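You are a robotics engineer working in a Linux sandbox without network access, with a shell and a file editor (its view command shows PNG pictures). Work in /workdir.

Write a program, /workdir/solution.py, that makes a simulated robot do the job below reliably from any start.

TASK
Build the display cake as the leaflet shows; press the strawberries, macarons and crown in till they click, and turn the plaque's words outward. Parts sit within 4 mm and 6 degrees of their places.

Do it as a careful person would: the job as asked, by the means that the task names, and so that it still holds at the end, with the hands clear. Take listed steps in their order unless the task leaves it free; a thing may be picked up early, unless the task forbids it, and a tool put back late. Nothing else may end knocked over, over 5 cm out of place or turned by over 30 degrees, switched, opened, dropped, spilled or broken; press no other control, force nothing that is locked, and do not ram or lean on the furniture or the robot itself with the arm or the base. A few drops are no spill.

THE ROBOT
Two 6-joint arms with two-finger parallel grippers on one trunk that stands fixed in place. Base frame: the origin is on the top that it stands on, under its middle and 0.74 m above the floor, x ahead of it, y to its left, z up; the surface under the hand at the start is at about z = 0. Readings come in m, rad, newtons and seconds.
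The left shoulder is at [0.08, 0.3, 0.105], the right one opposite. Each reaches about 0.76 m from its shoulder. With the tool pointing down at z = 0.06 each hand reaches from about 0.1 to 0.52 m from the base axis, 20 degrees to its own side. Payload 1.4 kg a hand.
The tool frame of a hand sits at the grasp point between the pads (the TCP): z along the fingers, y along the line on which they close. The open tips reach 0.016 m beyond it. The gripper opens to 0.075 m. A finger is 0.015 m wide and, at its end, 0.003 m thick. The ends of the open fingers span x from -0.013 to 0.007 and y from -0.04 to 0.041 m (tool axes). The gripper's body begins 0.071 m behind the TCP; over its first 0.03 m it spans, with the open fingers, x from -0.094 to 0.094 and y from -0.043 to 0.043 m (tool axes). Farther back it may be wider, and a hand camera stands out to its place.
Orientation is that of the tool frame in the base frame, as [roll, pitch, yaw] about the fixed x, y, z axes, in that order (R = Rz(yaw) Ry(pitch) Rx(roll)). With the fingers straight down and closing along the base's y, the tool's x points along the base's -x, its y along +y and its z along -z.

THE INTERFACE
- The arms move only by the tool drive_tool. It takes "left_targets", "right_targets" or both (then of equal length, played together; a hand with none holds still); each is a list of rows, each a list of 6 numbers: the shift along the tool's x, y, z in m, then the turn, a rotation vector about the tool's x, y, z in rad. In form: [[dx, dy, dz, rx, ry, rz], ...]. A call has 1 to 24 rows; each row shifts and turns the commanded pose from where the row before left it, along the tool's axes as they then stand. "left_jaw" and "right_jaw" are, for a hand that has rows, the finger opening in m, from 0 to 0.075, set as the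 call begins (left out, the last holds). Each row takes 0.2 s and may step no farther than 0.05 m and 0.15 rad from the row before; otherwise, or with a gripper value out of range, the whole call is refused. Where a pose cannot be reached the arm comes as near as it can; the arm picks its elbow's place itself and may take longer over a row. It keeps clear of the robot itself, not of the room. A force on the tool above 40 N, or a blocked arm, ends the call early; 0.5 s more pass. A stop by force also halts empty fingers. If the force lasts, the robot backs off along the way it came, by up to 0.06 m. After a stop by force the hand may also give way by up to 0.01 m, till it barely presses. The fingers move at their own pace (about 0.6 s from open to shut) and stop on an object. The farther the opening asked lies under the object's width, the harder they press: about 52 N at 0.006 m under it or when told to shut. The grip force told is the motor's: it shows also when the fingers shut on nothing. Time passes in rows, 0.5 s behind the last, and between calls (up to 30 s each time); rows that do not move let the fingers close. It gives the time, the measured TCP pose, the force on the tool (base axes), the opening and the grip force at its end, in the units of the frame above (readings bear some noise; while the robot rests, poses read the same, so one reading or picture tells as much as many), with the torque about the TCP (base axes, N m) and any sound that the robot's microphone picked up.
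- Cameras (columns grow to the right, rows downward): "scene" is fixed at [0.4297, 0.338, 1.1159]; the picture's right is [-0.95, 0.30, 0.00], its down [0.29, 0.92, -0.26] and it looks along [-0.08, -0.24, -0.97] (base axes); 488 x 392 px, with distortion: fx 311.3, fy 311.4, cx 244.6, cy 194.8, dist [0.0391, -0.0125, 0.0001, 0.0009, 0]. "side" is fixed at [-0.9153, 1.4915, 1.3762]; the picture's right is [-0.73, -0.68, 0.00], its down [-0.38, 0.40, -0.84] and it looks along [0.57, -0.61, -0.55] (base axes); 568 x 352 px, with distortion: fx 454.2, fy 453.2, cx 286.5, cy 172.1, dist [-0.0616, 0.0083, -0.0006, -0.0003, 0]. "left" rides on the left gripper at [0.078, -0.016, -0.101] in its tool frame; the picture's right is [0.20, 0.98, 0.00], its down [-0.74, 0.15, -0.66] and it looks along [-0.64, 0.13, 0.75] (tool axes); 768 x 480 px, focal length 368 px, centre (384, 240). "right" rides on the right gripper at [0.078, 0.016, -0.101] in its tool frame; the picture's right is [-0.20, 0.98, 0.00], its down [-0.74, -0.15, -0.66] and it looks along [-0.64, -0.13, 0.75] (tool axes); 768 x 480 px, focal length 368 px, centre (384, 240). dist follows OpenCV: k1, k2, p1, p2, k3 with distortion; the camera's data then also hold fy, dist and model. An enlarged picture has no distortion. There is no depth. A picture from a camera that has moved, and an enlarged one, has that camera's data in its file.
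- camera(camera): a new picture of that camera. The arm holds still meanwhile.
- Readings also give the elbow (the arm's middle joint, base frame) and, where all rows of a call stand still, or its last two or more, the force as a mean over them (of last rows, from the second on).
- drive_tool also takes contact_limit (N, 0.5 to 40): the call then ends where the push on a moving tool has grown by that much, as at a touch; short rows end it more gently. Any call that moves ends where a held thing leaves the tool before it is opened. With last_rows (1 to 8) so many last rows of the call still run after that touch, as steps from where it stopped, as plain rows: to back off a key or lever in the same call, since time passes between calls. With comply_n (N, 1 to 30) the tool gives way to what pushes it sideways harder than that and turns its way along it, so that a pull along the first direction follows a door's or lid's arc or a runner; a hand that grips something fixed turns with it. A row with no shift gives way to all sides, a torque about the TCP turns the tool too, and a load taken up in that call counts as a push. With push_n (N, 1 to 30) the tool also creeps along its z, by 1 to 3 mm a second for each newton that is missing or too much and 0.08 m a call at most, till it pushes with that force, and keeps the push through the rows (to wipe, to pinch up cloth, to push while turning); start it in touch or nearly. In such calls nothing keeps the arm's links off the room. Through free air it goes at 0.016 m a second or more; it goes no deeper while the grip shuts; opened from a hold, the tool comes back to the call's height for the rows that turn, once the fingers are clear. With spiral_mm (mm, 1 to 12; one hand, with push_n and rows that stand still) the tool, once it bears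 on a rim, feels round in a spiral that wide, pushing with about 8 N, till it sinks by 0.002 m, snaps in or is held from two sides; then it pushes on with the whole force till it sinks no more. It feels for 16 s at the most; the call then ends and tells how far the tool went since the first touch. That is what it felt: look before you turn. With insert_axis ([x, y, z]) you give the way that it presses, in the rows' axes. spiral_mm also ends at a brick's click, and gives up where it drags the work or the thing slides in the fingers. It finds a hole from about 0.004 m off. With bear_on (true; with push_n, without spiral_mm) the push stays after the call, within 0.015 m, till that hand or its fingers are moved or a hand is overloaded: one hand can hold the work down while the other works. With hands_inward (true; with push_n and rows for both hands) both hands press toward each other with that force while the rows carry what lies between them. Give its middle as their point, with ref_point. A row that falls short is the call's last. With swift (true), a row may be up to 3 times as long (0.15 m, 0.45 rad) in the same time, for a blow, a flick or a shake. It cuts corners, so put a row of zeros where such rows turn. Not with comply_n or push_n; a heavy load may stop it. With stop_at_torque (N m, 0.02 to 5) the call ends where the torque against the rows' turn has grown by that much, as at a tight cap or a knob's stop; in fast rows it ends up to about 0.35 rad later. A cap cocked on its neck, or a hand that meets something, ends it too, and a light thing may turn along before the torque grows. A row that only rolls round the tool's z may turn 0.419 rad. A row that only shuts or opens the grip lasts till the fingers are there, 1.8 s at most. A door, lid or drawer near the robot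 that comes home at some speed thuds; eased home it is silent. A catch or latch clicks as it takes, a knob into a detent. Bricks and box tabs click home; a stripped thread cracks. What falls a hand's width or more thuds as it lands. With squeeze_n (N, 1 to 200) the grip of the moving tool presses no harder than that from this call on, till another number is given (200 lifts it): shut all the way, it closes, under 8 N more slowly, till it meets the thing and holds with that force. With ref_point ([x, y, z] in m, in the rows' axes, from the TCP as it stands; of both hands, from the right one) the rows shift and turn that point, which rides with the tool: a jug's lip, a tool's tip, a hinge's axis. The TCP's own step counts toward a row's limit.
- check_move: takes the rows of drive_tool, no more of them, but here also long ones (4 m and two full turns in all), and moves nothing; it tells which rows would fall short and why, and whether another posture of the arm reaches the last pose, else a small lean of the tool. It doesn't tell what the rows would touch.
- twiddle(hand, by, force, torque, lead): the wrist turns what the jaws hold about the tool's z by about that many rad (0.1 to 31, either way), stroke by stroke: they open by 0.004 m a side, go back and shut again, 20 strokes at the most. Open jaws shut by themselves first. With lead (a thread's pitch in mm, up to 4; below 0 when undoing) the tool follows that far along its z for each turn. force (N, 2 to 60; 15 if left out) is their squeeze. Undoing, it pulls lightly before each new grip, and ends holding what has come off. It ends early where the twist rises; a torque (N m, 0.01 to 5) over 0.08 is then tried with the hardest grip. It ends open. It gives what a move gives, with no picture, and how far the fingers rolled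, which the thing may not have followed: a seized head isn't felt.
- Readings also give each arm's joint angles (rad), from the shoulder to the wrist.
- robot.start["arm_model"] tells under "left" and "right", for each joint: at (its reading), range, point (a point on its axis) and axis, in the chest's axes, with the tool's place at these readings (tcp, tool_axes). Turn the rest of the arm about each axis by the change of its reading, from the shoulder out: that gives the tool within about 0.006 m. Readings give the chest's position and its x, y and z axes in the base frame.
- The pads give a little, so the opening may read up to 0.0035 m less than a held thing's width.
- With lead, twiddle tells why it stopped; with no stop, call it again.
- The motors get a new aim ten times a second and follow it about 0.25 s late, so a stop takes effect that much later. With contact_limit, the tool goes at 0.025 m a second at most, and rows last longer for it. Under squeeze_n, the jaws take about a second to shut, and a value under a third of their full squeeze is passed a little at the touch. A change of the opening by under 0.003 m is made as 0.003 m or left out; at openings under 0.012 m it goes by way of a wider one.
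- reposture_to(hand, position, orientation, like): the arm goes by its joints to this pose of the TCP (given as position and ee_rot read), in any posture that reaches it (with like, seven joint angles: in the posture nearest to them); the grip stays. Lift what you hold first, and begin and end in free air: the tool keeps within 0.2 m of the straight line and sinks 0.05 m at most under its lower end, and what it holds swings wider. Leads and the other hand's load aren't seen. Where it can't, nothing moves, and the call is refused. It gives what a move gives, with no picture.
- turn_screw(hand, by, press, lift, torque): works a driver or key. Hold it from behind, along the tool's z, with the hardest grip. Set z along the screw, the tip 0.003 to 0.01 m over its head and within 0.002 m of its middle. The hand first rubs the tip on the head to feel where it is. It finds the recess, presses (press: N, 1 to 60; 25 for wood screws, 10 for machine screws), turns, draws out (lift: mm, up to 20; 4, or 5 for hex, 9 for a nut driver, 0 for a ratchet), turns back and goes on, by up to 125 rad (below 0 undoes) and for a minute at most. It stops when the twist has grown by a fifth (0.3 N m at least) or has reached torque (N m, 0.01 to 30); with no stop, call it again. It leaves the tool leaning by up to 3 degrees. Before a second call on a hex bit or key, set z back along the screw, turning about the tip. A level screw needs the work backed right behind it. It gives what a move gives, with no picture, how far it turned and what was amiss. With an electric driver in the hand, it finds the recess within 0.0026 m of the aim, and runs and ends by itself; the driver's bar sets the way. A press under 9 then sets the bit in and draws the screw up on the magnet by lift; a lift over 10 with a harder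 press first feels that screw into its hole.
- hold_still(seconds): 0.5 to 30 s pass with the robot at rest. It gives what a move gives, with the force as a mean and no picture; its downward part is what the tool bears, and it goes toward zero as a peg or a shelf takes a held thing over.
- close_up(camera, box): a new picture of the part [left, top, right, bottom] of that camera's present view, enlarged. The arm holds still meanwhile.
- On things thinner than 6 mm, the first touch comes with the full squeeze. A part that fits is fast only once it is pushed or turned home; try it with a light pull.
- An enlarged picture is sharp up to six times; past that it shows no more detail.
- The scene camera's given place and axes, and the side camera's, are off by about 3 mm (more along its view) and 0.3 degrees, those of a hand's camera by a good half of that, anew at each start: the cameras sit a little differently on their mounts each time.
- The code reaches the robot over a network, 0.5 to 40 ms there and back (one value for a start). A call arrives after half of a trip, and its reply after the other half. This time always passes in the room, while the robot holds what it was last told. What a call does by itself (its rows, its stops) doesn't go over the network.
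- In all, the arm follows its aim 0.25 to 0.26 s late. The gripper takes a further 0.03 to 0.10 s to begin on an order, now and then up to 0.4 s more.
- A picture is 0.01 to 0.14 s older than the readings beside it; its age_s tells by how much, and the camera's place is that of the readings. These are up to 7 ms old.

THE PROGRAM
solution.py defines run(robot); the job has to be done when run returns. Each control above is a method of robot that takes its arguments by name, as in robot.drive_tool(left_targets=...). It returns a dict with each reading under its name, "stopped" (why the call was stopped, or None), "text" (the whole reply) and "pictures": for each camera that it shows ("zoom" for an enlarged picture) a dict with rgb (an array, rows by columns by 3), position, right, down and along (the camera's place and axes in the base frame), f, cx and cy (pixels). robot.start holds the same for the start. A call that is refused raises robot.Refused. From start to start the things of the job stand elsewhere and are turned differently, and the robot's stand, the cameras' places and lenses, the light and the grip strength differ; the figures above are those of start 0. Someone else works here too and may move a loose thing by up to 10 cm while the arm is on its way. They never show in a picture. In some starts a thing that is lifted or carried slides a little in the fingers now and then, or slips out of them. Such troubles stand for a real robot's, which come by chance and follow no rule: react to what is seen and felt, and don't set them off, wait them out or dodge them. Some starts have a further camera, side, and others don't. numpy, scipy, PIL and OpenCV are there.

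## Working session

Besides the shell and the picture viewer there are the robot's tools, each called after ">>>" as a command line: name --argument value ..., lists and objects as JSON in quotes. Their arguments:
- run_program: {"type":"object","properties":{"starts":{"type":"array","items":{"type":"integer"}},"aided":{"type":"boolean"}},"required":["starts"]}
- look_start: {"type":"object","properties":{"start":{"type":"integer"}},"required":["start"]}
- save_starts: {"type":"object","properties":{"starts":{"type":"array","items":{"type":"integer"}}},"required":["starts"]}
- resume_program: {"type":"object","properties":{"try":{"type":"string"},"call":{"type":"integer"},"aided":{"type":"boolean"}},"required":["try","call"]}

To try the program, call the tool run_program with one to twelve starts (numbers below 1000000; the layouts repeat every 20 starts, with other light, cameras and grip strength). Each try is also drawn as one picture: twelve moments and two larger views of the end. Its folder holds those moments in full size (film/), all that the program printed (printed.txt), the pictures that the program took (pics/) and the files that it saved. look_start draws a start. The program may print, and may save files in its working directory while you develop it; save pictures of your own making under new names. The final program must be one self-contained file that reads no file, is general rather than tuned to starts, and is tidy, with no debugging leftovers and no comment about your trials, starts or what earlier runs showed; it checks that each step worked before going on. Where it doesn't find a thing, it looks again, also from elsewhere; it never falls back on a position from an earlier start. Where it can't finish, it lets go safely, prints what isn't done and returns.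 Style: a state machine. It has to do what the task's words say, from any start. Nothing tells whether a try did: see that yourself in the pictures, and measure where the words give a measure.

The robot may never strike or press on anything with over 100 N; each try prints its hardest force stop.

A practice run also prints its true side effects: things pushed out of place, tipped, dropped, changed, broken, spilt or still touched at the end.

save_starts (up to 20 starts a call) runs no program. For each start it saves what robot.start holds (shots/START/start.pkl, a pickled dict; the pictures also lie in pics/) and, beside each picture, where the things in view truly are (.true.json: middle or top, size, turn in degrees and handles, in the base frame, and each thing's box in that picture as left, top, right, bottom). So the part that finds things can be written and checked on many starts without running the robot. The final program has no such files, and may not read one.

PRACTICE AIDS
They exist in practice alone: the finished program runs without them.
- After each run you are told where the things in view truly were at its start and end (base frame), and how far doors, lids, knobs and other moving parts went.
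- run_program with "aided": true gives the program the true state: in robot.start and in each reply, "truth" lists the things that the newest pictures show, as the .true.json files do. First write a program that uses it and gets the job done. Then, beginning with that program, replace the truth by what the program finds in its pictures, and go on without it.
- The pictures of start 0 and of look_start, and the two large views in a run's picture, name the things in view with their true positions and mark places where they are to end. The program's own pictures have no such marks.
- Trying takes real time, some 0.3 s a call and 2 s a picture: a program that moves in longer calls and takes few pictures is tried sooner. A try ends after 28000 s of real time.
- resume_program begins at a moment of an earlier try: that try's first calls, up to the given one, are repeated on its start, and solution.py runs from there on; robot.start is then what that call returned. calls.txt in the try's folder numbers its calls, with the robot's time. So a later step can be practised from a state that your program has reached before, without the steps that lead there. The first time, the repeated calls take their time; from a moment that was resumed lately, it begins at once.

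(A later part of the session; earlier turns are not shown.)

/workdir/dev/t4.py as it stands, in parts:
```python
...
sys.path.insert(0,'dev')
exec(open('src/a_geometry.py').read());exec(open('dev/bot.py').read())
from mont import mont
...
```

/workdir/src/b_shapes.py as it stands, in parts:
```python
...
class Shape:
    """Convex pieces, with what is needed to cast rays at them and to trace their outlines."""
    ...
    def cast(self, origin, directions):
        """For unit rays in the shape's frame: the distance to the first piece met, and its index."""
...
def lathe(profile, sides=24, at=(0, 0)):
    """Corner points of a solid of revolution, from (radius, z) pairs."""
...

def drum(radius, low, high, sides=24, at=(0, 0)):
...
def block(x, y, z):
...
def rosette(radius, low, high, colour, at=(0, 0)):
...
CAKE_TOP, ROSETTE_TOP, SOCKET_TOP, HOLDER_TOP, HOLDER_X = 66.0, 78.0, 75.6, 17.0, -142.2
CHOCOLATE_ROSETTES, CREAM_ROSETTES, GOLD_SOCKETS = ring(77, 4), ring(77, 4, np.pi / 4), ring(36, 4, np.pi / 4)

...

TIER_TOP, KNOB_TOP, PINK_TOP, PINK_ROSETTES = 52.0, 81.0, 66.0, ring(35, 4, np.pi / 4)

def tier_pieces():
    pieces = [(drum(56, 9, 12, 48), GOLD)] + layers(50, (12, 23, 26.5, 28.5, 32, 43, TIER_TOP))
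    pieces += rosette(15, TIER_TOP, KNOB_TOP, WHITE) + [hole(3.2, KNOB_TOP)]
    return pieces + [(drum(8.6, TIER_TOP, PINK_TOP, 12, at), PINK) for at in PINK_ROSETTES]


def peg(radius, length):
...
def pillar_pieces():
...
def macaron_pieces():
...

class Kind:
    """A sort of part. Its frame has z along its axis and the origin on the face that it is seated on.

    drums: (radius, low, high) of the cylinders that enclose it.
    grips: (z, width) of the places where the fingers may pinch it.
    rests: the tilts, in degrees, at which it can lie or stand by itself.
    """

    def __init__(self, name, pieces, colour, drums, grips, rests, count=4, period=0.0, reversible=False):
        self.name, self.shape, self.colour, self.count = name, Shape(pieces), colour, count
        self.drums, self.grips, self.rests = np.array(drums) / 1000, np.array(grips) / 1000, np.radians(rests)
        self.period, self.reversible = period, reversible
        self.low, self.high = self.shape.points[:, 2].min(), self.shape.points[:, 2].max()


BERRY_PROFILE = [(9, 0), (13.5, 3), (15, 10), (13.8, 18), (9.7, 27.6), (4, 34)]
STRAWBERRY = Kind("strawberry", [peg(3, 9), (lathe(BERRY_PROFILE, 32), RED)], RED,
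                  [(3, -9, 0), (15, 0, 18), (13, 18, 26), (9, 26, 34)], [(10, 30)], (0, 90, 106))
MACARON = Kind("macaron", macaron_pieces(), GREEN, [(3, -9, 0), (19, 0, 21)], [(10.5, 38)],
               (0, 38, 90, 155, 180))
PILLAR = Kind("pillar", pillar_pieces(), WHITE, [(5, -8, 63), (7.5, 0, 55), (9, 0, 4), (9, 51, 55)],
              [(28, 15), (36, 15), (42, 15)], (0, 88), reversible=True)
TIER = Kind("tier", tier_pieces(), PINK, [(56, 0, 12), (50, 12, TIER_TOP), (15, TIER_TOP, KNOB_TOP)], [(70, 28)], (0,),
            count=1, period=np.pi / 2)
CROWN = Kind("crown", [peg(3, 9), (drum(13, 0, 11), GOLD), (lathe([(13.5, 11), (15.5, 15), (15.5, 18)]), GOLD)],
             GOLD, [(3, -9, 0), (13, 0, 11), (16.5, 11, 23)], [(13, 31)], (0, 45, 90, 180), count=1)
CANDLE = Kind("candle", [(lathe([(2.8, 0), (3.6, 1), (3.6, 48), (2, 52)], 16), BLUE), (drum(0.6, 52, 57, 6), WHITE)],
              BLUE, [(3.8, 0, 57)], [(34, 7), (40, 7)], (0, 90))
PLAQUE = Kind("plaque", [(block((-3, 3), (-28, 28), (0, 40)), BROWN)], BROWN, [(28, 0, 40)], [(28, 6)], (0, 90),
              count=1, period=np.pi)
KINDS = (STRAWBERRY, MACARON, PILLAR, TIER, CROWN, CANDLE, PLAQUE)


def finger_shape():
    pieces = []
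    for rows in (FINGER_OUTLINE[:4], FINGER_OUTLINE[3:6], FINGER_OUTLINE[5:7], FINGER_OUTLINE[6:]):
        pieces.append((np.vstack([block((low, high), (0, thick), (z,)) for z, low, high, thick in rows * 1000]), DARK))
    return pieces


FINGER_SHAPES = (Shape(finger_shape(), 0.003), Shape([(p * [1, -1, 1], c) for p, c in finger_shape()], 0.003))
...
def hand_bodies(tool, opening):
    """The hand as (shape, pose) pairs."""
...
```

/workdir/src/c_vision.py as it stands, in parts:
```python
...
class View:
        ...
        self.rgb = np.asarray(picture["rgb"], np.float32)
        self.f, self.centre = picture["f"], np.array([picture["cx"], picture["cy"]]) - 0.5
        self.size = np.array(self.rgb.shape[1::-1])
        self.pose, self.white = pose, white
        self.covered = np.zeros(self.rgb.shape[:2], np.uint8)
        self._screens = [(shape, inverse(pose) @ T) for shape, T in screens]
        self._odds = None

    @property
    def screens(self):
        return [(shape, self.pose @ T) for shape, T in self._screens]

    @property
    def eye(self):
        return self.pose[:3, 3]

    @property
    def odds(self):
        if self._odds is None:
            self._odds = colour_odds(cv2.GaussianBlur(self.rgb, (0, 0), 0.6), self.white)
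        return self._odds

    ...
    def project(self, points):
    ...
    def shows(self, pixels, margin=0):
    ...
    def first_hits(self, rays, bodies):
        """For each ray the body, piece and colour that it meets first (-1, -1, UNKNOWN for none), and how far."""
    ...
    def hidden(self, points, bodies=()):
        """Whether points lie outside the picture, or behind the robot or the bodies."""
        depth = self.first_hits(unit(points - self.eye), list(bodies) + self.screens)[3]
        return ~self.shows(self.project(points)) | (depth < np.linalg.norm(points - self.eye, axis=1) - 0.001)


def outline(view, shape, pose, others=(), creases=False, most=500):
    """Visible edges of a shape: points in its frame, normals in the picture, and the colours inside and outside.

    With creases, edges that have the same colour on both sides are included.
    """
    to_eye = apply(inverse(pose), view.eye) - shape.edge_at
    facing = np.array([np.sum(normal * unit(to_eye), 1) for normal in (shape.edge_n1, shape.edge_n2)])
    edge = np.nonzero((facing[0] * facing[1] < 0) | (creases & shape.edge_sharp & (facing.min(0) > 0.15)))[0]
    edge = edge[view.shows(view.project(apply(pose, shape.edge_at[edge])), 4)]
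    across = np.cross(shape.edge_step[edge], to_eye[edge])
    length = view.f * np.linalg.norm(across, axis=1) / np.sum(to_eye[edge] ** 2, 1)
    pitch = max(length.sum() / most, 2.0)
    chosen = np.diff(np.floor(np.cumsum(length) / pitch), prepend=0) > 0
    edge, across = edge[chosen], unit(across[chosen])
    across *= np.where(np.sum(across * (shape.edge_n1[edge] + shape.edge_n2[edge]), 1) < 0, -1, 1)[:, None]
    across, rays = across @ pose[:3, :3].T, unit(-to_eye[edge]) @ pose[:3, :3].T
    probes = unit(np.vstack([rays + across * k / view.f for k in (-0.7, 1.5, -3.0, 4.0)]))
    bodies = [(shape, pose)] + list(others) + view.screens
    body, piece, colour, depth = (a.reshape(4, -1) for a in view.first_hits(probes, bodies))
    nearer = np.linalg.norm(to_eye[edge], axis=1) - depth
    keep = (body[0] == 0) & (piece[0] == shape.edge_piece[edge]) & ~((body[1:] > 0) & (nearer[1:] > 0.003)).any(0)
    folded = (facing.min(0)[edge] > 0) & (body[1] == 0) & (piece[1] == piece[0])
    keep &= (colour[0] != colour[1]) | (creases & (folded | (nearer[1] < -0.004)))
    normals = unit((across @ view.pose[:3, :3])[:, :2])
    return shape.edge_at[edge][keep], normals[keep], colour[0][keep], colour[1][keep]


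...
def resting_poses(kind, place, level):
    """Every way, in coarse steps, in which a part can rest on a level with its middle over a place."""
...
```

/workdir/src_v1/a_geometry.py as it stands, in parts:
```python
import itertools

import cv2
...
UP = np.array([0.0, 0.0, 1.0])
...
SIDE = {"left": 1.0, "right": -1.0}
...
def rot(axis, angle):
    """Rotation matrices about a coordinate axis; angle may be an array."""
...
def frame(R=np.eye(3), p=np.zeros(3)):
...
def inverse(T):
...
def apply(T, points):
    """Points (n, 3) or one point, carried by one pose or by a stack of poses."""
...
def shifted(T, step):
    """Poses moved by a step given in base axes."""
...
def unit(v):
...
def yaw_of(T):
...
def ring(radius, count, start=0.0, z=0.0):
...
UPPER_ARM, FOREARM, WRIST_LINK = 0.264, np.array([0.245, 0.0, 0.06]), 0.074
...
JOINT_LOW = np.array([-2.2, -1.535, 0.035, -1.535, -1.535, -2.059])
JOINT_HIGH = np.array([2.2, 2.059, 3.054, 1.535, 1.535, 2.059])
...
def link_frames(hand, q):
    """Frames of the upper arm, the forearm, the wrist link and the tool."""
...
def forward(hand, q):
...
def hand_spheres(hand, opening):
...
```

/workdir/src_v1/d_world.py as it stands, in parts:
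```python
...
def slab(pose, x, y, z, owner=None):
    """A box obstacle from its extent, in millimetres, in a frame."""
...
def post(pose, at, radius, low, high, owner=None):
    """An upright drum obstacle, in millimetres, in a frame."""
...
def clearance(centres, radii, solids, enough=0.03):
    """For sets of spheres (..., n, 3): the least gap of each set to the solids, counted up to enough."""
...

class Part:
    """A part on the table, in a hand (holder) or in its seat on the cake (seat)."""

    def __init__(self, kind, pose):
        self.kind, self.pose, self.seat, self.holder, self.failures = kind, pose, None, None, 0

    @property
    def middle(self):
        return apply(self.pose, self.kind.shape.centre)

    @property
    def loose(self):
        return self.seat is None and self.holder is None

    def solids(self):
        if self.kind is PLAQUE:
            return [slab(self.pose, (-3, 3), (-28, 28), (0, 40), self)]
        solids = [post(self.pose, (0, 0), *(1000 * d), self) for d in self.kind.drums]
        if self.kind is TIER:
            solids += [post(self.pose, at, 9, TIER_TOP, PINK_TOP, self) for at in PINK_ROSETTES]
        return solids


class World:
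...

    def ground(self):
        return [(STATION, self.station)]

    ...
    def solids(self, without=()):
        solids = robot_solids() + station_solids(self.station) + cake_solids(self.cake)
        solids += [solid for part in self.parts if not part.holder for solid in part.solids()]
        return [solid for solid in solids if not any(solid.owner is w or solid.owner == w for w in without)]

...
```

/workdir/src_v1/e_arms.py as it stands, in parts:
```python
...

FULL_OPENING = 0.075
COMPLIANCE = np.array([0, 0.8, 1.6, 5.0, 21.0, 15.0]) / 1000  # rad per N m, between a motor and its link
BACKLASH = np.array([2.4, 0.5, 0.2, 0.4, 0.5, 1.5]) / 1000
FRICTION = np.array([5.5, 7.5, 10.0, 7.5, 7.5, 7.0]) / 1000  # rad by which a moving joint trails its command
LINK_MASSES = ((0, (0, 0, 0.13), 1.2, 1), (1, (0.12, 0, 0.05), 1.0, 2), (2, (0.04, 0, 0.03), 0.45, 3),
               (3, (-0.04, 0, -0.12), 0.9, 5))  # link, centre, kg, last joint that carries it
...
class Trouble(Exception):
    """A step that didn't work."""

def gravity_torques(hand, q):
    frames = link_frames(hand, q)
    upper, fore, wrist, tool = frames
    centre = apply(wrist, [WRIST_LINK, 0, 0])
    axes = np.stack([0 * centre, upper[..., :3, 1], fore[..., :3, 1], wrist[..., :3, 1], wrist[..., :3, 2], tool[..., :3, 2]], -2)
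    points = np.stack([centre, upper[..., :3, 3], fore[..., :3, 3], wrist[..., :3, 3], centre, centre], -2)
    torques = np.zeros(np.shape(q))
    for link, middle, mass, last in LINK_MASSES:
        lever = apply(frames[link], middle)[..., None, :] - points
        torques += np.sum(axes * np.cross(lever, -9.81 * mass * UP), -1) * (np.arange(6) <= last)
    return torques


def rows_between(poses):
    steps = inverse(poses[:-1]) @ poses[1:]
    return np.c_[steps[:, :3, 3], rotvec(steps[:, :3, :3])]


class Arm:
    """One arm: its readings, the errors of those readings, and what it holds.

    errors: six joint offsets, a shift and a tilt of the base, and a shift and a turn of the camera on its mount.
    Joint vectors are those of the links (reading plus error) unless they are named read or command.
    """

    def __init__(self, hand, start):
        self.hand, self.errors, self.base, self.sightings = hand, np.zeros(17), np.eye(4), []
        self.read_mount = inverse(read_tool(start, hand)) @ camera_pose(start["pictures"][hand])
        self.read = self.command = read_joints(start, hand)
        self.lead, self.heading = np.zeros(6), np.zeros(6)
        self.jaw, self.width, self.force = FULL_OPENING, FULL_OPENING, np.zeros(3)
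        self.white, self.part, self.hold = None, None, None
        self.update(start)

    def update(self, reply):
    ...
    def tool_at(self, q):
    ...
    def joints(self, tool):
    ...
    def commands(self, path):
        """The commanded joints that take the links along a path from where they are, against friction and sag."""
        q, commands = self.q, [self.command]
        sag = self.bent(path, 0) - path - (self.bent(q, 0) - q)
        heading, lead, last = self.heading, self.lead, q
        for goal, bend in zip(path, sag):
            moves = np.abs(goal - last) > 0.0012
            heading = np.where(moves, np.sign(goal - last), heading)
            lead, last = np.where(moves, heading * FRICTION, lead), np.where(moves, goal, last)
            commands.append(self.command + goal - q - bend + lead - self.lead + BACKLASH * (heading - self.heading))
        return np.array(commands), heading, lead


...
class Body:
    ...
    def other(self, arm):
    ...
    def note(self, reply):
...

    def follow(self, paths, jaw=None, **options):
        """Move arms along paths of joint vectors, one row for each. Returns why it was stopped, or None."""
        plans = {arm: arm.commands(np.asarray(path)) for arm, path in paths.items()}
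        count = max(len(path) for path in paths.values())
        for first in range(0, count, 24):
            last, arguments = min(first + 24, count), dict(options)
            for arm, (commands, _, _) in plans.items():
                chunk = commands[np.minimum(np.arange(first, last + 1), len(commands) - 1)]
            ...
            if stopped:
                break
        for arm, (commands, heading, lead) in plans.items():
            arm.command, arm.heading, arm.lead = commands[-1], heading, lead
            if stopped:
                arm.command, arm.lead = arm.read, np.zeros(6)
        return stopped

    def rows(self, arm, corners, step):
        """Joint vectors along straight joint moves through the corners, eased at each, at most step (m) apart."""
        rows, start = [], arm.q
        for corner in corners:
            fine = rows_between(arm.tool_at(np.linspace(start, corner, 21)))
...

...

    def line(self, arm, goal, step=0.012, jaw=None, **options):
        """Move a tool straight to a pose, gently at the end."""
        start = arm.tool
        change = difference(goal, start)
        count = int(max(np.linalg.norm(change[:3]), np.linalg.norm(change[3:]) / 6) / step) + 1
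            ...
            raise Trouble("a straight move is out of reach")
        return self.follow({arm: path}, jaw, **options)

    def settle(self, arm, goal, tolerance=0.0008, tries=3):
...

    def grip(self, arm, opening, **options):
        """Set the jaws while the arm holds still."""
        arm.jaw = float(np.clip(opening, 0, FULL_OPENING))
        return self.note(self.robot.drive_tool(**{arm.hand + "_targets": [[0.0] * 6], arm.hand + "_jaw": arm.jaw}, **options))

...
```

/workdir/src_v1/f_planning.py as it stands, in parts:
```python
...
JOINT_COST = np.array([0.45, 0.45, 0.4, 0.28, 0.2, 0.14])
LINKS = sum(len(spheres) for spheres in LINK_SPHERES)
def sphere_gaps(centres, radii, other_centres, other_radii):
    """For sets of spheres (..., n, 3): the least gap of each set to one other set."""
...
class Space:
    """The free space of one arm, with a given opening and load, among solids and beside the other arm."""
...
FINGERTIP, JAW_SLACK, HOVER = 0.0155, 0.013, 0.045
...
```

View /workdir/runs/011_start0/film.png

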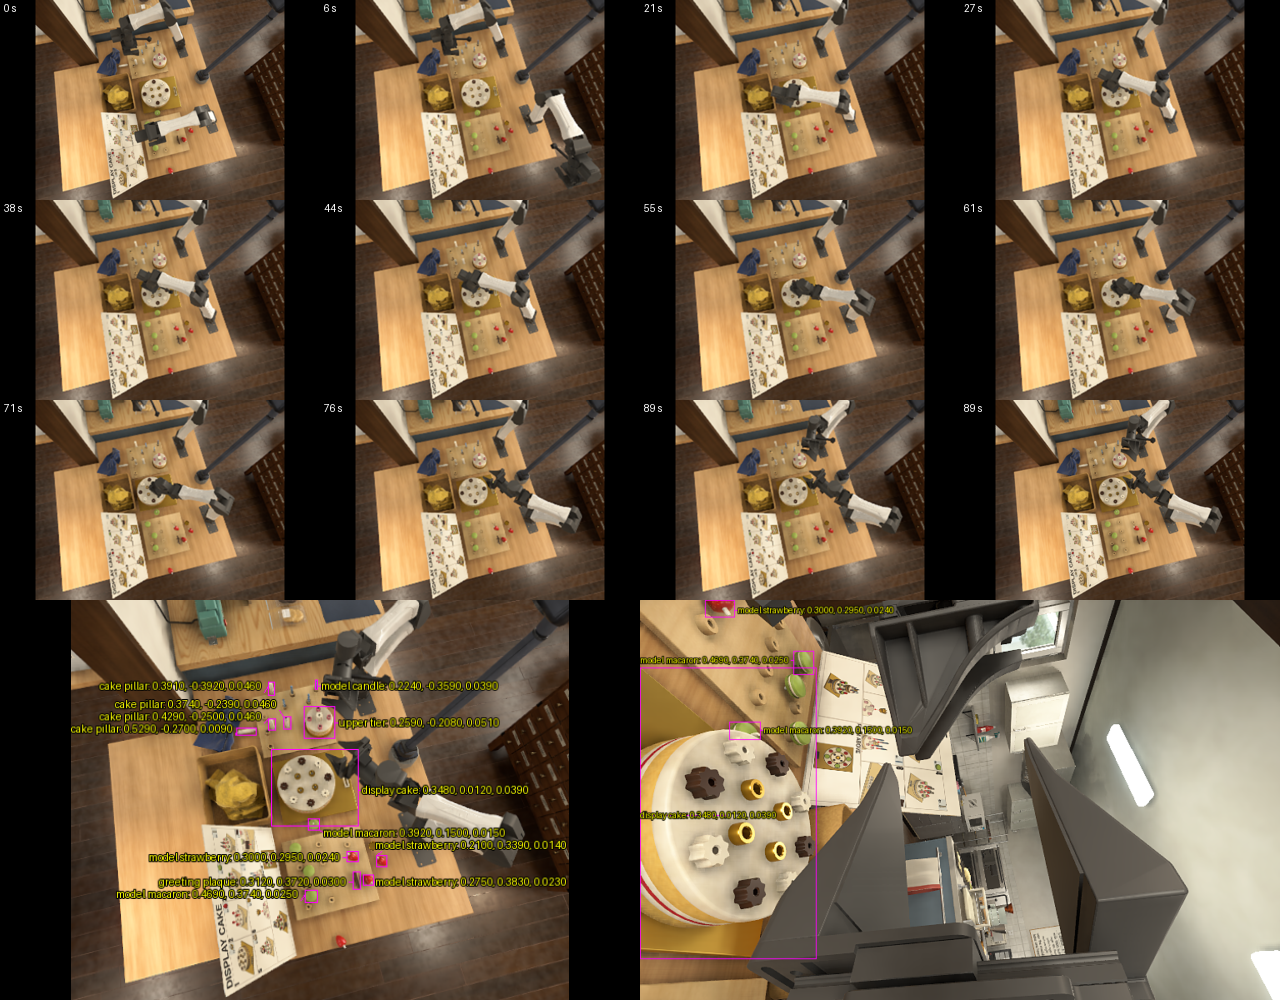

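```bash
cd /workdir
python3 - <<'E'
p='src/b_shapes.py';s=open(p).read()
a=s.index('class Kind:');b=s.index('def finger_shape')
s=s[:a]+'''class Kind:
    """A sort of part. Its frame has z along its axis and the origin on the face that it is seated on.

    drums: (radius, low, high) of the cylinders that enclose it.
    grips: (z, width, turn about its axis in degrees) of the ways in which the fingers may pinch it.
    rests: the tilts, in degrees, at which it can lie or stand by itself.
    entry: how deep it goes into its seat. period: the turn that leaves it looking the same, 0 for any.
    """

    def __init__(self, name, pieces, colour, drums, grips, rests, entry, count=4, period=0.0, reversible=False, clicks=False):
        self.name, self.shape, self.colour, self.count = name, Shape(pieces), colour, count
        self.drums, self.rests, self.entry = np.array(drums) / 1000, np.radians(rests), entry / 1000
        self.grips = np.array(grips) * [0.001, 0.001, np.pi / 180]
        self.period, self.reversible, self.clicks = period, reversible, clicks
        self.low, self.high = self.shape.points[:, 2].min(), self.shape.points[:, 2].max()


STRAWBERRY = Kind("strawberry", [peg(3, 9), (lathe([(9, 0), (13.5, 3), (15, 10), (13.8, 18), (9.7, 27.6), (4, 34)], 32), RED)],
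                  RED, [(3, -9, 0), (15, 0, 18), (13, 18, 26), (9, 26, 34)], [(10, 30, 0)], (0, 90, 106), 9, clicks=True)
MACARON = Kind("macaron", macaron_pieces(), GREEN, [(3, -9, 0), (19, 0, 21)], [(10.5, 38, 0)], (0, 38, 90, 157, 180), 9,
               clicks=True)
PILLAR = Kind("pillar", pillar_pieces(), WHITE, [(5, -8, 63), (7.5, 0, 55), (9, 0, 4), (9, 51, 55)],
              [(24, 15, 0), (32, 15, 0), (53, 18, 0)], (0, 88), 8, reversible=True)
TIER = Kind("tier", tier_pieces(), PINK, [(56, 0, 12), (50, 12, TIER_TOP), (13.5, TIER_TOP, KNOB_TOP)],
            [(70, 27, 22.5), (70, 27, 67.5)], (0,), 8, count=1, period=np.pi / 2)
CROWN = Kind("crown", [peg(3, 9), (drum(13, 0, 11), GOLD), (lathe([(13.5, 11), (15.5, 15), (15.5, 18)]), GOLD)],
             GOLD, [(3, -9, 0), (13, 0, 11), (15.5, 11, 23)], [(13, 31, 0)], (0, 45, 90, 180), 9, count=1, clicks=True)
CANDLE = Kind("candle", [(lathe([(2.8, 0), (3.6, 1), (3.6, 48), (2, 52)], 16), BLUE), (drum(0.6, 52, 57, 6), WHITE)],
              BLUE, [(3.6, 0, 57)], [(32, 7.2, 0), (40, 7.2, 0)], (0, 90), 12)
PLAQUE = Kind("plaque", [(block((-3, 3), (-28, 28), (0, 40)), BROWN)], BROWN, [(28, 0, 40)],
              [(28, 6, 90), (28, 6, 270), (28, 56, 0), (28, 56, 180)], (0, 90), 8, count=1, period=np.pi)
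KINDS = (STRAWBERRY, MACARON, PILLAR, TIER, CROWN, CANDLE, PLAQUE)

# The seats in the cake's frame, in the order of the leaflet's steps. The plaque's words are on its -x face.
TIER_FOOT = SOCKET_TOP + 55
SEATS = ([(STRAWBERRY, x, y, ROSETTE_TOP) for x, y, _ in CREAM_ROSETTES]
         + [(MACARON, x, y, ROSETTE_TOP) for x, y, _ in CHOCOLATE_ROSETTES]
         + [(PILLAR, x, y, SOCKET_TOP) for x, y, _ in GOLD_SOCKETS]
         + [(TIER, 0, 0, TIER_FOOT), (CROWN, 0, 0, TIER_FOOT + KNOB_TOP)]
         + [(CANDLE, x, y, TIER_FOOT + PINK_TOP - 12) for x, y, _ in PINK_ROSETTES]
         + [(PLAQUE, HOLDER_X, 0, HOLDER_TOP - 8)])


'''+s[b:]
s=s.replace("ring(35, 4, np.pi / 4)","ring(36, 4, np.pi / 4)").replace("rosette(15, TIER_TOP","rosette(14.4, TIER_TOP").replace("drum(8.6, TIER_TOP","drum(8.2, TIER_TOP")
open(p,'w').write(s)

p='src/d_world.py';s=open(p).read()
a=s.index('class Part:');b=s.index('    def ground(self):')
s=s[:a]+'''def part_solids(kind, pose, owner=None):
    if kind is PLAQUE:
        return [slab(pose, (-3, 3), (-28, 28), (0, 40), owner)]
    solids = [post(pose, (0, 0), *(1000 * d), owner) for d in kind.drums]
    if kind is TIER:
        solids += [post(pose, at, 9, TIER_TOP, PINK_TOP, owner) for at in PINK_ROSETTES]
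    return solids


class Part:
    """A part on the table, in a hand (holder) or in its seat on the cake (seat)."""

    def __init__(self, kind, pose):
        self.kind, self.pose, self.seat, self.holder = kind, pose, None, None
        self.failures, self.words_known = 0, kind is not PLAQUE

    @property
    def middle(self):
        return apply(self.pose, self.kind.shape.centre)

    @property
    def loose(self):
        return self.seat is None and self.holder is None


class Seat:
    """A place on the cake, the part that is in it, and whether that has clicked home."""

    def __init__(self, kind, x, y, z):
        self.kind, self.local = kind, frame(p=np.array([x, y, z]) / 1000)
        self.part, self.clicked, self.given_up = None, False, False

    @property
    def done(self):
        return self.part is not None and (self.clicked or not self.kind.clicks)


class World:
    """The station, the cake with its seats, and the parts, in the base frame."""

    def __init__(self):
        self.station, self.cake, self.parts = None, None, []
        self.seats = [Seat(*entry) for entry in SEATS]

    def move_cake(self, pose):
        """The cake stands level on the table, under this pose; what is seated goes with it."""
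        self.cake = frame(rot(2, yaw_of(pose)), pose[:3, 3] * [1, 1, 0])
        for part in self.parts:
            if part.seat is not None:
                part.pose = self.cake @ part.seat.local

    def fill(self, seat, part):
        seat.part, part.seat, part.pose = part, seat, self.cake @ seat.local

    def vacate(self, seat):
        seat.part.seat = None
        seat.part, seat.clicked = None, False

    def forget(self, part):
        if part.seat is not None:
            self.vacate(part.seat)
        self.parts.remove(part)

'''+s[b:]
s=s.replace("for solid in part.solids()]","for solid in part_solids(part.kind, part.pose, part)]")
open(p,'w').write(s)

p='src/e_arms.py';s=open(p).read()
s=s.replace('''LINK_MASSES =''','''STIFFNESS = np.array([80.0, 80, 80, 10, 10, 10])  # N m per rad by which a command lies beyond its joint
LINK_MASSES =''')
a=s.index('def gravity_torques');b=s.index('def rows_between')
s=s[:a]+'''def downward_torques(frames, point):
    """The torques of the joints that match one newton pressing down at a point."""
    upper, fore, wrist, tool = frames
    centre = apply(wrist, [WRIST_LINK, 0, 0])
    axes = np.stack([0 * centre, upper[..., :3, 1], fore[..., :3, 1], wrist[..., :3, 1], wrist[..., :3, 2], tool[..., :3, 2]], -2)
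    pivots = np.stack([centre, upper[..., :3, 3], fore[..., :3, 3], wrist[..., :3, 3], centre, centre], -2)
    return np.sum(axes * np.cross(point[..., None, :] - pivots, -UP), -1)


def gravity_torques(hand, q):
    frames = link_frames(hand, q)
    return sum(9.81 * mass * downward_torques(frames, apply(frames[link], middle)) * (np.arange(6) <= last)
               for link, middle, mass, last in LINK_MASSES)


def leaning(hand, q, point):
    """How far the commands must lie beyond the joints for each newton that a point of the tool presses down with."""
    frames = link_frames(hand, q)
    return downward_torques(frames, (frames[3] @ np.r_[point, 1])[..., :3]) / STIFFNESS


'''+s[b:]
s=s.replace('''    Joint vectors are those of the links (reading plus error) unless they are named read or command.
''','''    Joint vectors are those of the links (reading plus error) unless they are named read or command.
    aim is where the command would take the links in free air; while touching, moves begin from there.
''')
s=s.replace('''        self.white, self.part, self.hold = None, None, None
        self.update(start)
''','''        self.white, self.part, self.hold, self.touching = None, None, None, False
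        self.update(start)
        self.aim = self.q
''')
s=s.replace('''    @property
    def tool(self):''','''    @property
    def origin(self):
        return self.aim if self.touching else self.q

    @property
    def tool(self):''')
s=s.replace("q, commands = self.q, [self.command]","q, commands = self.origin, [self.command]")
s=s.replace('''            arm.command, arm.heading, arm.lead = commands[-1], heading, lead
            if stopped:
                arm.command, arm.lead = arm.read, np.zeros(6)
        return stopped
''','''            arm.command, arm.heading, arm.lead, arm.aim = commands[-1], heading, lead, paths[arm][-1]
            if stopped:
                arm.command, arm.lead, arm.aim = arm.read, np.zeros(6), arm.q
        return stopped

    def bear_down(self, arm, point, forces):
        """Press straight down at a point of the tool with growing forces, till something clicks, then ease off.

        Returns whether it clicked, and the tool's pose at the most force.
        """
        rest, lean, clicked, deepest = arm.command, leaning(arm.hand, arm.q, point), False, arm.tool
        most = min(MOST_LEAN / np.abs(lean).max(), *np.where(lean > 0, JOINT_HIGH - rest, rest - JOINT_LOW) / (np.abs(lean) + 1e-9))
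        for force in sorted({min(force, most) for force in forces}) + [0.0]:
            if clicked and force:
                continue
            goal = rest + force * lean
            commands = np.linspace(arm.command, goal, int(np.abs(goal - arm.command).max() / 0.04) + 3)
            reply = self.note(self.robot.drive_tool(**{arm.hand + "_targets": rows_between(forward(arm.hand, commands)).tolist()}))
            arm.command, clicked, deepest = goal, clicked or "click" in reply["text"], arm.tool if force else deepest
            if reply["stopped"]:
                arm.command, arm.lead, arm.aim = arm.read, np.zeros(6), arm.q
                break
        return clicked, deepest
''')
s=s.replace("FULL_OPENING = 0.075\n","FULL_OPENING = 0.075\nMOST_LEAN = 0.45  # rad; a command farther beyond its joint counts as a blocked arm\n")
s=s.replace("rows, start = [], arm.q\n","rows, start = [], arm.origin\n")
s=s.replace("        start = arm.tool\n        change","        start = arm.tool_at(arm.origin)\n        change")
s=s.replace('''        return self.follow({arm: path}, jaw, **options)
''','''        stopped = self.follow({arm: path}, jaw)
        if stopped:
            raise Trouble("stopped in a straight move: " + stopped)
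''').replace("def line(self, arm, goal, step=0.012, jaw=None, **options):","def line(self, arm, goal, step=0.012, jaw=None):")
s=s.replace("def follow(self, paths, jaw=None, **options):","def follow(self, paths, jaw=None):").replace("min(first + 24, count), dict(options)","min(first + 24, count), {}")
s=s.replace("def grip(self, arm, opening, **options):","def grip(self, arm, opening):").replace('''arm.hand + "_jaw": arm.jaw}, **options))''','''arm.hand + "_jaw": arm.jaw}))''')
open(p,'w').write(s)

p='src/f_planning.py';s=open(p).read()
a=s.index('PAD = ')
s=s[:a]+'''FINGERTIP, JAW_SLACK, HOVER, STANDOFF = 0.0155, 0.013, 0.045, 0.05
HANDOVER_COST = 6.0


def hold_angle(hold):
    """The angle from the fingers to a held part's foot; positive where the foot points to the camera's side."""
    return np.arctan2(-hold[..., 0, 2], -hold[..., 2, 2])


def flipped(kind, pose):
    return pose @ frame(rot(0, np.pi), [0, 0, kind.low + kind.high])


def alike(kind, pose, count=36):
    """The poses, over turns about its axis, that leave a part the same."""
    count = {TIER: 4, PLAQUE: 1}.get(kind, count)
    return pose @ frame(rot(2, 2 * np.pi * np.arange(count) / count))


def nearest_tool(kind, pose, hold, tool):
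    """Of the tool poses that give a hold on a part at a pose, the one that is turned least from a given one."""
    tools = alike(kind, pose, 720) @ inverse(hold)
    return tools[np.argmax(np.einsum("nij,ij->n", tools[:, :3, :3], tool[:3, :3]))]


class Holds:
    """Ways to hold a part: its poses in the tool's frame, the widths of the grip, their firmness, their ease for placing."""

    def __init__(self, kind, poses, widths, firmness):
        self.kind, self.poses, self.widths, self.firmness = kind, np.array(poses), np.array(widths), np.array(firmness)
        self.ease = -np.interp(np.degrees(hold_angle(self.poses)), [-180, -105, -70, -40, 0, 30, 50, 70, 95, 180],
                               [40, 9, 2.5, 1, 0, 0, 1, 3.5, 9, 40])

    def tools(self, pose):
        """Tool poses (hold, turn) for a part at a pose."""
        return alike(self.kind, pose)[None] @ inverse(self.poses)[:, None]


@functools.cache
def all_holds(kind):
    """The holds in which nothing but the pads meets the part."""
    found, solids = [], part_solids(kind, np.eye(4))
    depths = ((0.004, -2.5), (0.0065, -1.0), (0.011, 0.0)) if kind in (PILLAR, CANDLE, PLAQUE) else ((0.0065, -1.0), (0.011, 0.0))
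    for (z, width, spin), (depth, firmness) in itertools.product(kind.grips, depths):
        spheres = hand_spheres("left", width + 0.002)
        for angle in np.radians(np.arange(-180, 180, 10)):
            R = rot(1, angle + np.pi) @ rot(2, spin)
            pose = frame(R, [0.0015 - 0.4 * depth, 0, FINGERTIP - depth] - R[:, 2] * z)
            if clearance(apply(inverse(pose), spheres[:, :3]), spheres[:, 3], solids) > -0.0003:
                found.append((pose, width, firmness - 4 * (width > 0.05)))
    return Holds(kind, *zip(*found))


def held(arm):
    """The hold that an arm has now; for a reversible part, either way up."""
    kind = arm.part.kind
    poses = [arm.hold] + [flipped(kind, arm.hold)] * kind.reversible
    return Holds(kind, poses, [arm.width + 0.002] * len(poses), [0.0] * len(poses))


def gap_merit(gaps):
    return -np.interp(gaps, [-0.004, 0, 0.002, 0.004, 0.007, 0.012], [40, 12, 6, 2.5, 0.8, 0])


def room_merit(room):
    return -np.interp(room, [0, 0.1, 0.3], [4, 1, 0])


def rate_descents(arm, holds, tools, solids, wanted=True, least=0.0015):
    """The merit of coming straight down to each tool pose with the jaws a little open; -inf where it can't be done."""
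    merits = np.full(tools.shape[:2], -np.inf)
    q = arm.joints(np.stack([shifted(tools, UP * z) for z in (0, 0.008, 0.02, HOVER)]))
    room = arm.room(q).min(0)
    for width in np.unique(holds.widths):
        chosen = (room > 0.04) & ((holds.widths == width) & wanted)[:, None]
        space, gaps = Space(arm, solids, width + JAW_SLACK), np.where(chosen, 0.012, -1.0)
        for step, spare in zip(q, (0, 0.0005, 0.001, 0.003)):
            chosen = gaps > least
            gaps[chosen] = np.minimum(gaps[chosen], space.gaps(step[chosen], 0.015) - spare)
        chosen = gaps > least
        merits[chosen] = (gap_merit(gaps) + room_merit(room) - 1.5 * (1 + tools[..., 2, 2]))[chosen]
    return merits


class Plan:
    """A tool pose for an arm, with the hold that it gives on a part and the merit of going there."""

    def __init__(self, merit=-np.inf, arm=None, tool=None, hold=None, width=None, **details):
        self.merit, self.arm, self.tool, self.hold, self.width = merit, arm, tool, hold, width
        self.__dict__.update(details)

    def __bool__(self):
        return bool(np.isfinite(self.merit))


def best_of(plans):
    return max(plans, key=lambda plan: plan.merit, default=Plan())


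class Planner:
    """Chooses how to pick, hand over, place, press and set down."""

    def __init__(self, body, world):
        self.body, self.world = body, world

    def placing_merits(self, arm, kind, seats, without=()):
        """For each hold of a kind, the merit of the best way to place it in one of the seats."""
        holds, solids = all_holds(kind), self.world.solids(without)
        rated = [rate_descents(arm, holds, holds.tools(self.world.cake @ seat.local), solids, holds.ease > -12) for seat in seats]
        return holds.ease + np.max(rated, (0, 2))

    def prospects(self, kind, seats):
        """For each arm and hold, the merit of going on to a seat: directly, or by way of the other hand."""
        direct = {arm: self.placing_merits(arm, kind, seats) for arm in self.body.arms.values()}
        cost = np.inf if kind is TIER else HANDOVER_COST
        return {arm: np.maximum(merits, direct[self.body.other(arm)].max() - cost) for arm, merits in direct.items()}

    def pick(self, part, arm, prospects, least=0.0015, turn_cost=0.0):
        kind, plans = part.kind, []
        holds, solids = all_holds(kind), self.world.solids([part])
        for pose in [part.pose] + [flipped(kind, part.pose)] * kind.reversible:
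            tools = holds.tools(pose)
            merits = rate_descents(arm, holds, tools, solids, np.isfinite(prospects), least) + (prospects + holds.firmness)[:, None]
            merits -= turn_cost * np.sqrt(np.maximum(3 - np.einsum("...ij,ij", tools[..., :3, :3], arm.tool[:3, :3]), 0))
            i, k = np.unravel_index(merits.argmax(), merits.shape)
            plans.append(Plan(merits[i, k] - 3 * part.failures, arm, tools[i, k], holds.poses[i], holds.widths[i], part=part))
        return best_of(plans)

    def descent(self, arm, poses, least=0.0015):
        """The best way for an arm to lower what it holds to one of some poses; index tells to which."""
        holds, solids, plans = held(arm), self.world.solids(), []
        for index, pose in enumerate(poses):
            tools = holds.tools(pose)
            merits = rate_descents(arm, holds, tools, solids, least=least)
            merits -= np.nan_to_num(np.linalg.norm((arm.joints(tools) - arm.q) * JOINT_COST, axis=-1)) - holds.ease[:, None]
            i, k = np.unravel_index(merits.argmax(), merits.shape)
            plans.append(Plan(merits[i, k], arm, tools[i, k], holds.poses[i], holds.widths[i], index=index))
        return best_of(plans)

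    def place(self, arm, seats, least=0.0015):
        return self.descent(arm, [self.world.cake @ seat.local for seat in seats], least)

    def set_down(self, arm):
        """A way to lay what an arm holds on a free spot of its side of the table; pose is where it will rest."""
        world, kind = self.world, arm.part.kind
        grid = np.stack(np.meshgrid(np.arange(-0.2, 0.1, 0.02), SIDE[arm.hand] * np.arange(0.17, 0.47, 0.02), 0.0), -1)
        spots = apply(world.station, grid.reshape(-1, 3))
        levels = world.levels(spots[:, None] + ring(kind.shape.radius, 8))
        spots = (spots + levels[:, :1] * UP)[np.ptp(levels, axis=1) < 0.001]
        things = [solid for solid in world.solids() if solid.high[2] > 0.015]
        gaps = clearance(spots[:, None] + 0.015 * UP, np.array([kind.shape.radius]), things, 0.06)
        poses = [pose for spot in spots[np.argsort(-gaps)[:12:3]] for pose in resting_poses(kind, spot, spot[2])[::2]
                 if kind not in (PILLAR, CANDLE, PLAQUE) or pose[2, 2] < 0.5]
        plan = self.descent(arm, poses)
        if plan:
            plan.pose = poses[plan.index]
        return plan

    def meetings(self, giver, seats):
        """Plans, best first, whose tool is that of the other hand in the giver's frame, pinching the same part."""
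        taker, kind = self.body.other(giver), giver.part.kind
        holds, plans = all_holds(kind), []
        merits = self.placing_merits(taker, kind, seats) + holds.firmness
        for i, pose in itertools.product(np.argsort(-merits)[:24], held(giver).poses):
            if np.isfinite(merits[i]):
                tools, gaps = alike(kind, pose, 24) @ inverse(holds.poses[i]), []
                for back, retreat in ((0, None), (0.012, None), (0.03, None), (0, 0.0), (0, 0.015), (0, 0.035)):
                    giving = hand_spheres(giver.hand, giver.width + (0 if retreat is None else JAW_SLACK))
                    taking = hand_spheres(taker.hand, holds.widths[i] + (JAW_SLACK if retreat is None else 0))
                    gaps.append(sphere_gaps(apply(tools @ frame(p=-back * UP), taking[:, :3]), taking[:, 3],
                                            giving[:, :3] - (retreat or 0) * UP, giving[:, 3]))
                plans += [Plan(merits[i] + gap_merit(gap), taker, tool, holds.poses[i], holds.widths[i])
                          for tool, gap in zip(tools, np.min(gaps, 0)) if gap > 0.001]
        plans = sorted(plans, key=lambda plan: -plan.merit)[:40]
        points = apply(giver.hold, kind.shape.points[::len(kind.shape.points) // 40 + 1])
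        for plan in plans:
            eye = (plan.tool @ frame(p=-STANDOFF * UP) @ taker.mount)[:3, 3]
            plan.merit -= 5 * screened(eye, points, hand_bodies(np.eye(4), giver.width)).mean()
        return sorted(plans, key=lambda plan: -plan.merit)

    def handover(self, giver, seats):
        """A way to pass a part to the other hand; stand is the giver's joint vector for it."""
        taker, solids, plans = self.body.other(giver), self.world.solids(), []
        rng = np.random.default_rng(2)
        places = rng.uniform((0.2, -0.12, 0.15), (0.42, 0.12, 0.32), (12000, 3))
        tools = frame(Rotation.from_quat(rng.normal(size=(len(places), 4))).as_matrix(), places)
        stands = giver.joints(np.stack([tools, tools @ frame(p=-STANDOFF * UP)]))
        room = giver.room(stands).min(0)
        tools, stands, room = tools[room > 0.15], stands[:, room > 0.15], room[room > 0.15]
        for meeting in self.meetings(giver, seats)[:10]:
            q = taker.joints(np.stack([tools @ meeting.tool, tools @ meeting.tool @ frame(p=-STANDOFF * UP)]))
            least = np.minimum(room, taker.room(q).min(0))
            merits = np.where(least > 0.15, 2 * room_merit(least / 1.5) - 8 * (tools[:, 2, 3] - 0.15), -np.inf)
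            merits -= np.linalg.norm((stands[0] - giver.q) * JOINT_COST, axis=1)
            for i in np.argsort(-merits)[:25]:
                if not np.isfinite(merits[i]):
                    break
                giving, taking = giver.spheres(stands[0, i], FULL_OPENING), taker.spheres(q[0, i], FULL_OPENING)
                apart = min(sphere_gaps(a[0][-LINKS:], a[1][-LINKS:], *b) for a, b in ((giving, taking), (taking, giving)))
                free = min(Space(arm, solids, FULL_OPENING).gaps(at).min() for arm, at in ((giver, stands[:, i]), (taker, q[:, i])))
                if min(apart, free) > 0.025:
                    plans.append(Plan(meeting.merit + merits[i], taker, tools[i] @ meeting.tool, meeting.hold, meeting.width,
                                      stand=stands[0, i]))
                    break
        return best_of(plans)

    def press(self, arm, seat):
        """A way to press a seated part down with the shut fingertips; point is where they touch it, in the tool's frame."""
        top = apply(self.world.cake @ seat.local, [0, 0, seat.kind.high if seat.kind is not CROWN else 0.012])
        yaw, tilt, roll = (a.ravel() for a in np.meshgrid(np.arange(24) * np.pi / 12, np.arange(0, 1.2, 0.1), np.arange(12) * np.pi / 6))
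        R = rot(2, yaw) @ rot(1, np.pi - tilt) @ rot(2, roll)
        points = np.c_[0.001 - 0.0045 * np.clip(R[:, 2, 0] / 0.15, -1, 1), -0.002 * np.clip(R[:, 2, 1] / 0.15, -1, 1),
                       np.full(len(R), FINGERTIP)]
        tools = frame(R, top - np.einsum("nij,nj->ni", R, points))
        q = arm.joints(np.stack([tools, shifted(tools, UP * 0.025)]))
        lean = 28 * leaning(arm.hand, np.nan_to_num(q[0]), points.mean(0))
        room = np.minimum(arm.room(q).min(0), arm.room(q[0] + lean) + 0.05)
        gaps = np.full(len(R), -1.0)
        gaps[room > -0.2] = Space(arm, self.world.solids([seat.part]), 0.0).gaps(q[:, room > -0.2]).min(0)
        merits = gap_merit(gaps / 1.5) + room_merit(room) + 20 * np.minimum(room, 0) - 2 * tilt - 10 * np.abs(lean[:, 3:]).max(1)
        merits = np.where(gaps > 0.003, merits - np.linalg.norm((q[0] - arm.q) * JOINT_COST, axis=1), -np.inf)
        i = merits.argmax()
        return Plan(merits[i], arm, tools[i], point=points[i])
'''
open(p,'w').write(s)

p='src/a_geometry.py';s=open(p).read()
s=s.replace("import itertools\n","import enum\nimport functools\nimport itertools\n")
open(p,'w').write(s)
p='src/c_vision.py';s=open(p).read()
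s=s.replace('''def outline(view''','''def screened(eye, points, bodies):
    """Whether bodies stand between an eye and each of some points."""
    rays, distance = unit(points - eye), np.linalg.norm(points - eye, axis=1)
    return np.any([shape.cast(apply(inverse(T), eye), rays @ T[:3, :3])[0] < distance - 0.001 for shape, T in bodies], 0)


def outline(view''')
s=s.replace('''        depth = self.first_hits(unit(points - self.eye), list(bodies) + self.screens)[3]
        return ~self.shows(self.project(points)) | (depth < np.linalg.norm(points - self.eye, axis=1) - 0.001)
''','''        return ~self.shows(self.project(points)) | screened(self.eye, points, list(bodies) + self.screens)
''')
open(p,'w').write(s)
E
cat dev/t14.py | head -20
```

```text
__name__='x'
exec(open('dev/t13.py').read())
SV=pickle.load(open('dev/scenefix.pkl','rb'));ST={};views={}
for s,(fix,white,C,pts) in SV.items():
    pics,tr=survey(s);pl=[t for t in tr if 'plaque' in t['name']][0]
    M=np.array([[-105,340],[-140,-395.5],[-100,-348.5],[-45,-395.5],[-5,-348.5]])/1000
    P=frame(rot(2,np.radians(pl['yaw']+90)),np.r_[pts[0,:2],0])@frame(p=[0.105,-0.34,0])
    m=np.array([M[np.argmin(np.linalg.norm(M-p,axis=1))] for p in apply(inverse(P),pts)[:,:2]])
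    r=least_squares(lambda x:(m@rot(2,x[2])[:2,:2].T+x[:2]-pts[:,:2]).ravel(),[P[0,3],P[1,3],yaw_of(P)])
    ST[s]=frame(rot(2,r.x[2]),[r.x[0],r.x[1],0])
    views[s]={k:View(p,fix@camera_pose(p),white) for k,p in pics.items()}
pickle.dump(ST,open('dev/stations.pkl','wb'))
def avg(x0,x1,y0,y1,sc,z,keys=('scene','B','L','R','C')):
    L=[]
    for s in ST:
        im=None
        for k in keys:
            o,m=orthov(views[s][k],ST[s],x0,x1,y0,y1,sc,z)
            if im is None: im=o
            im[m]=o[m]
```

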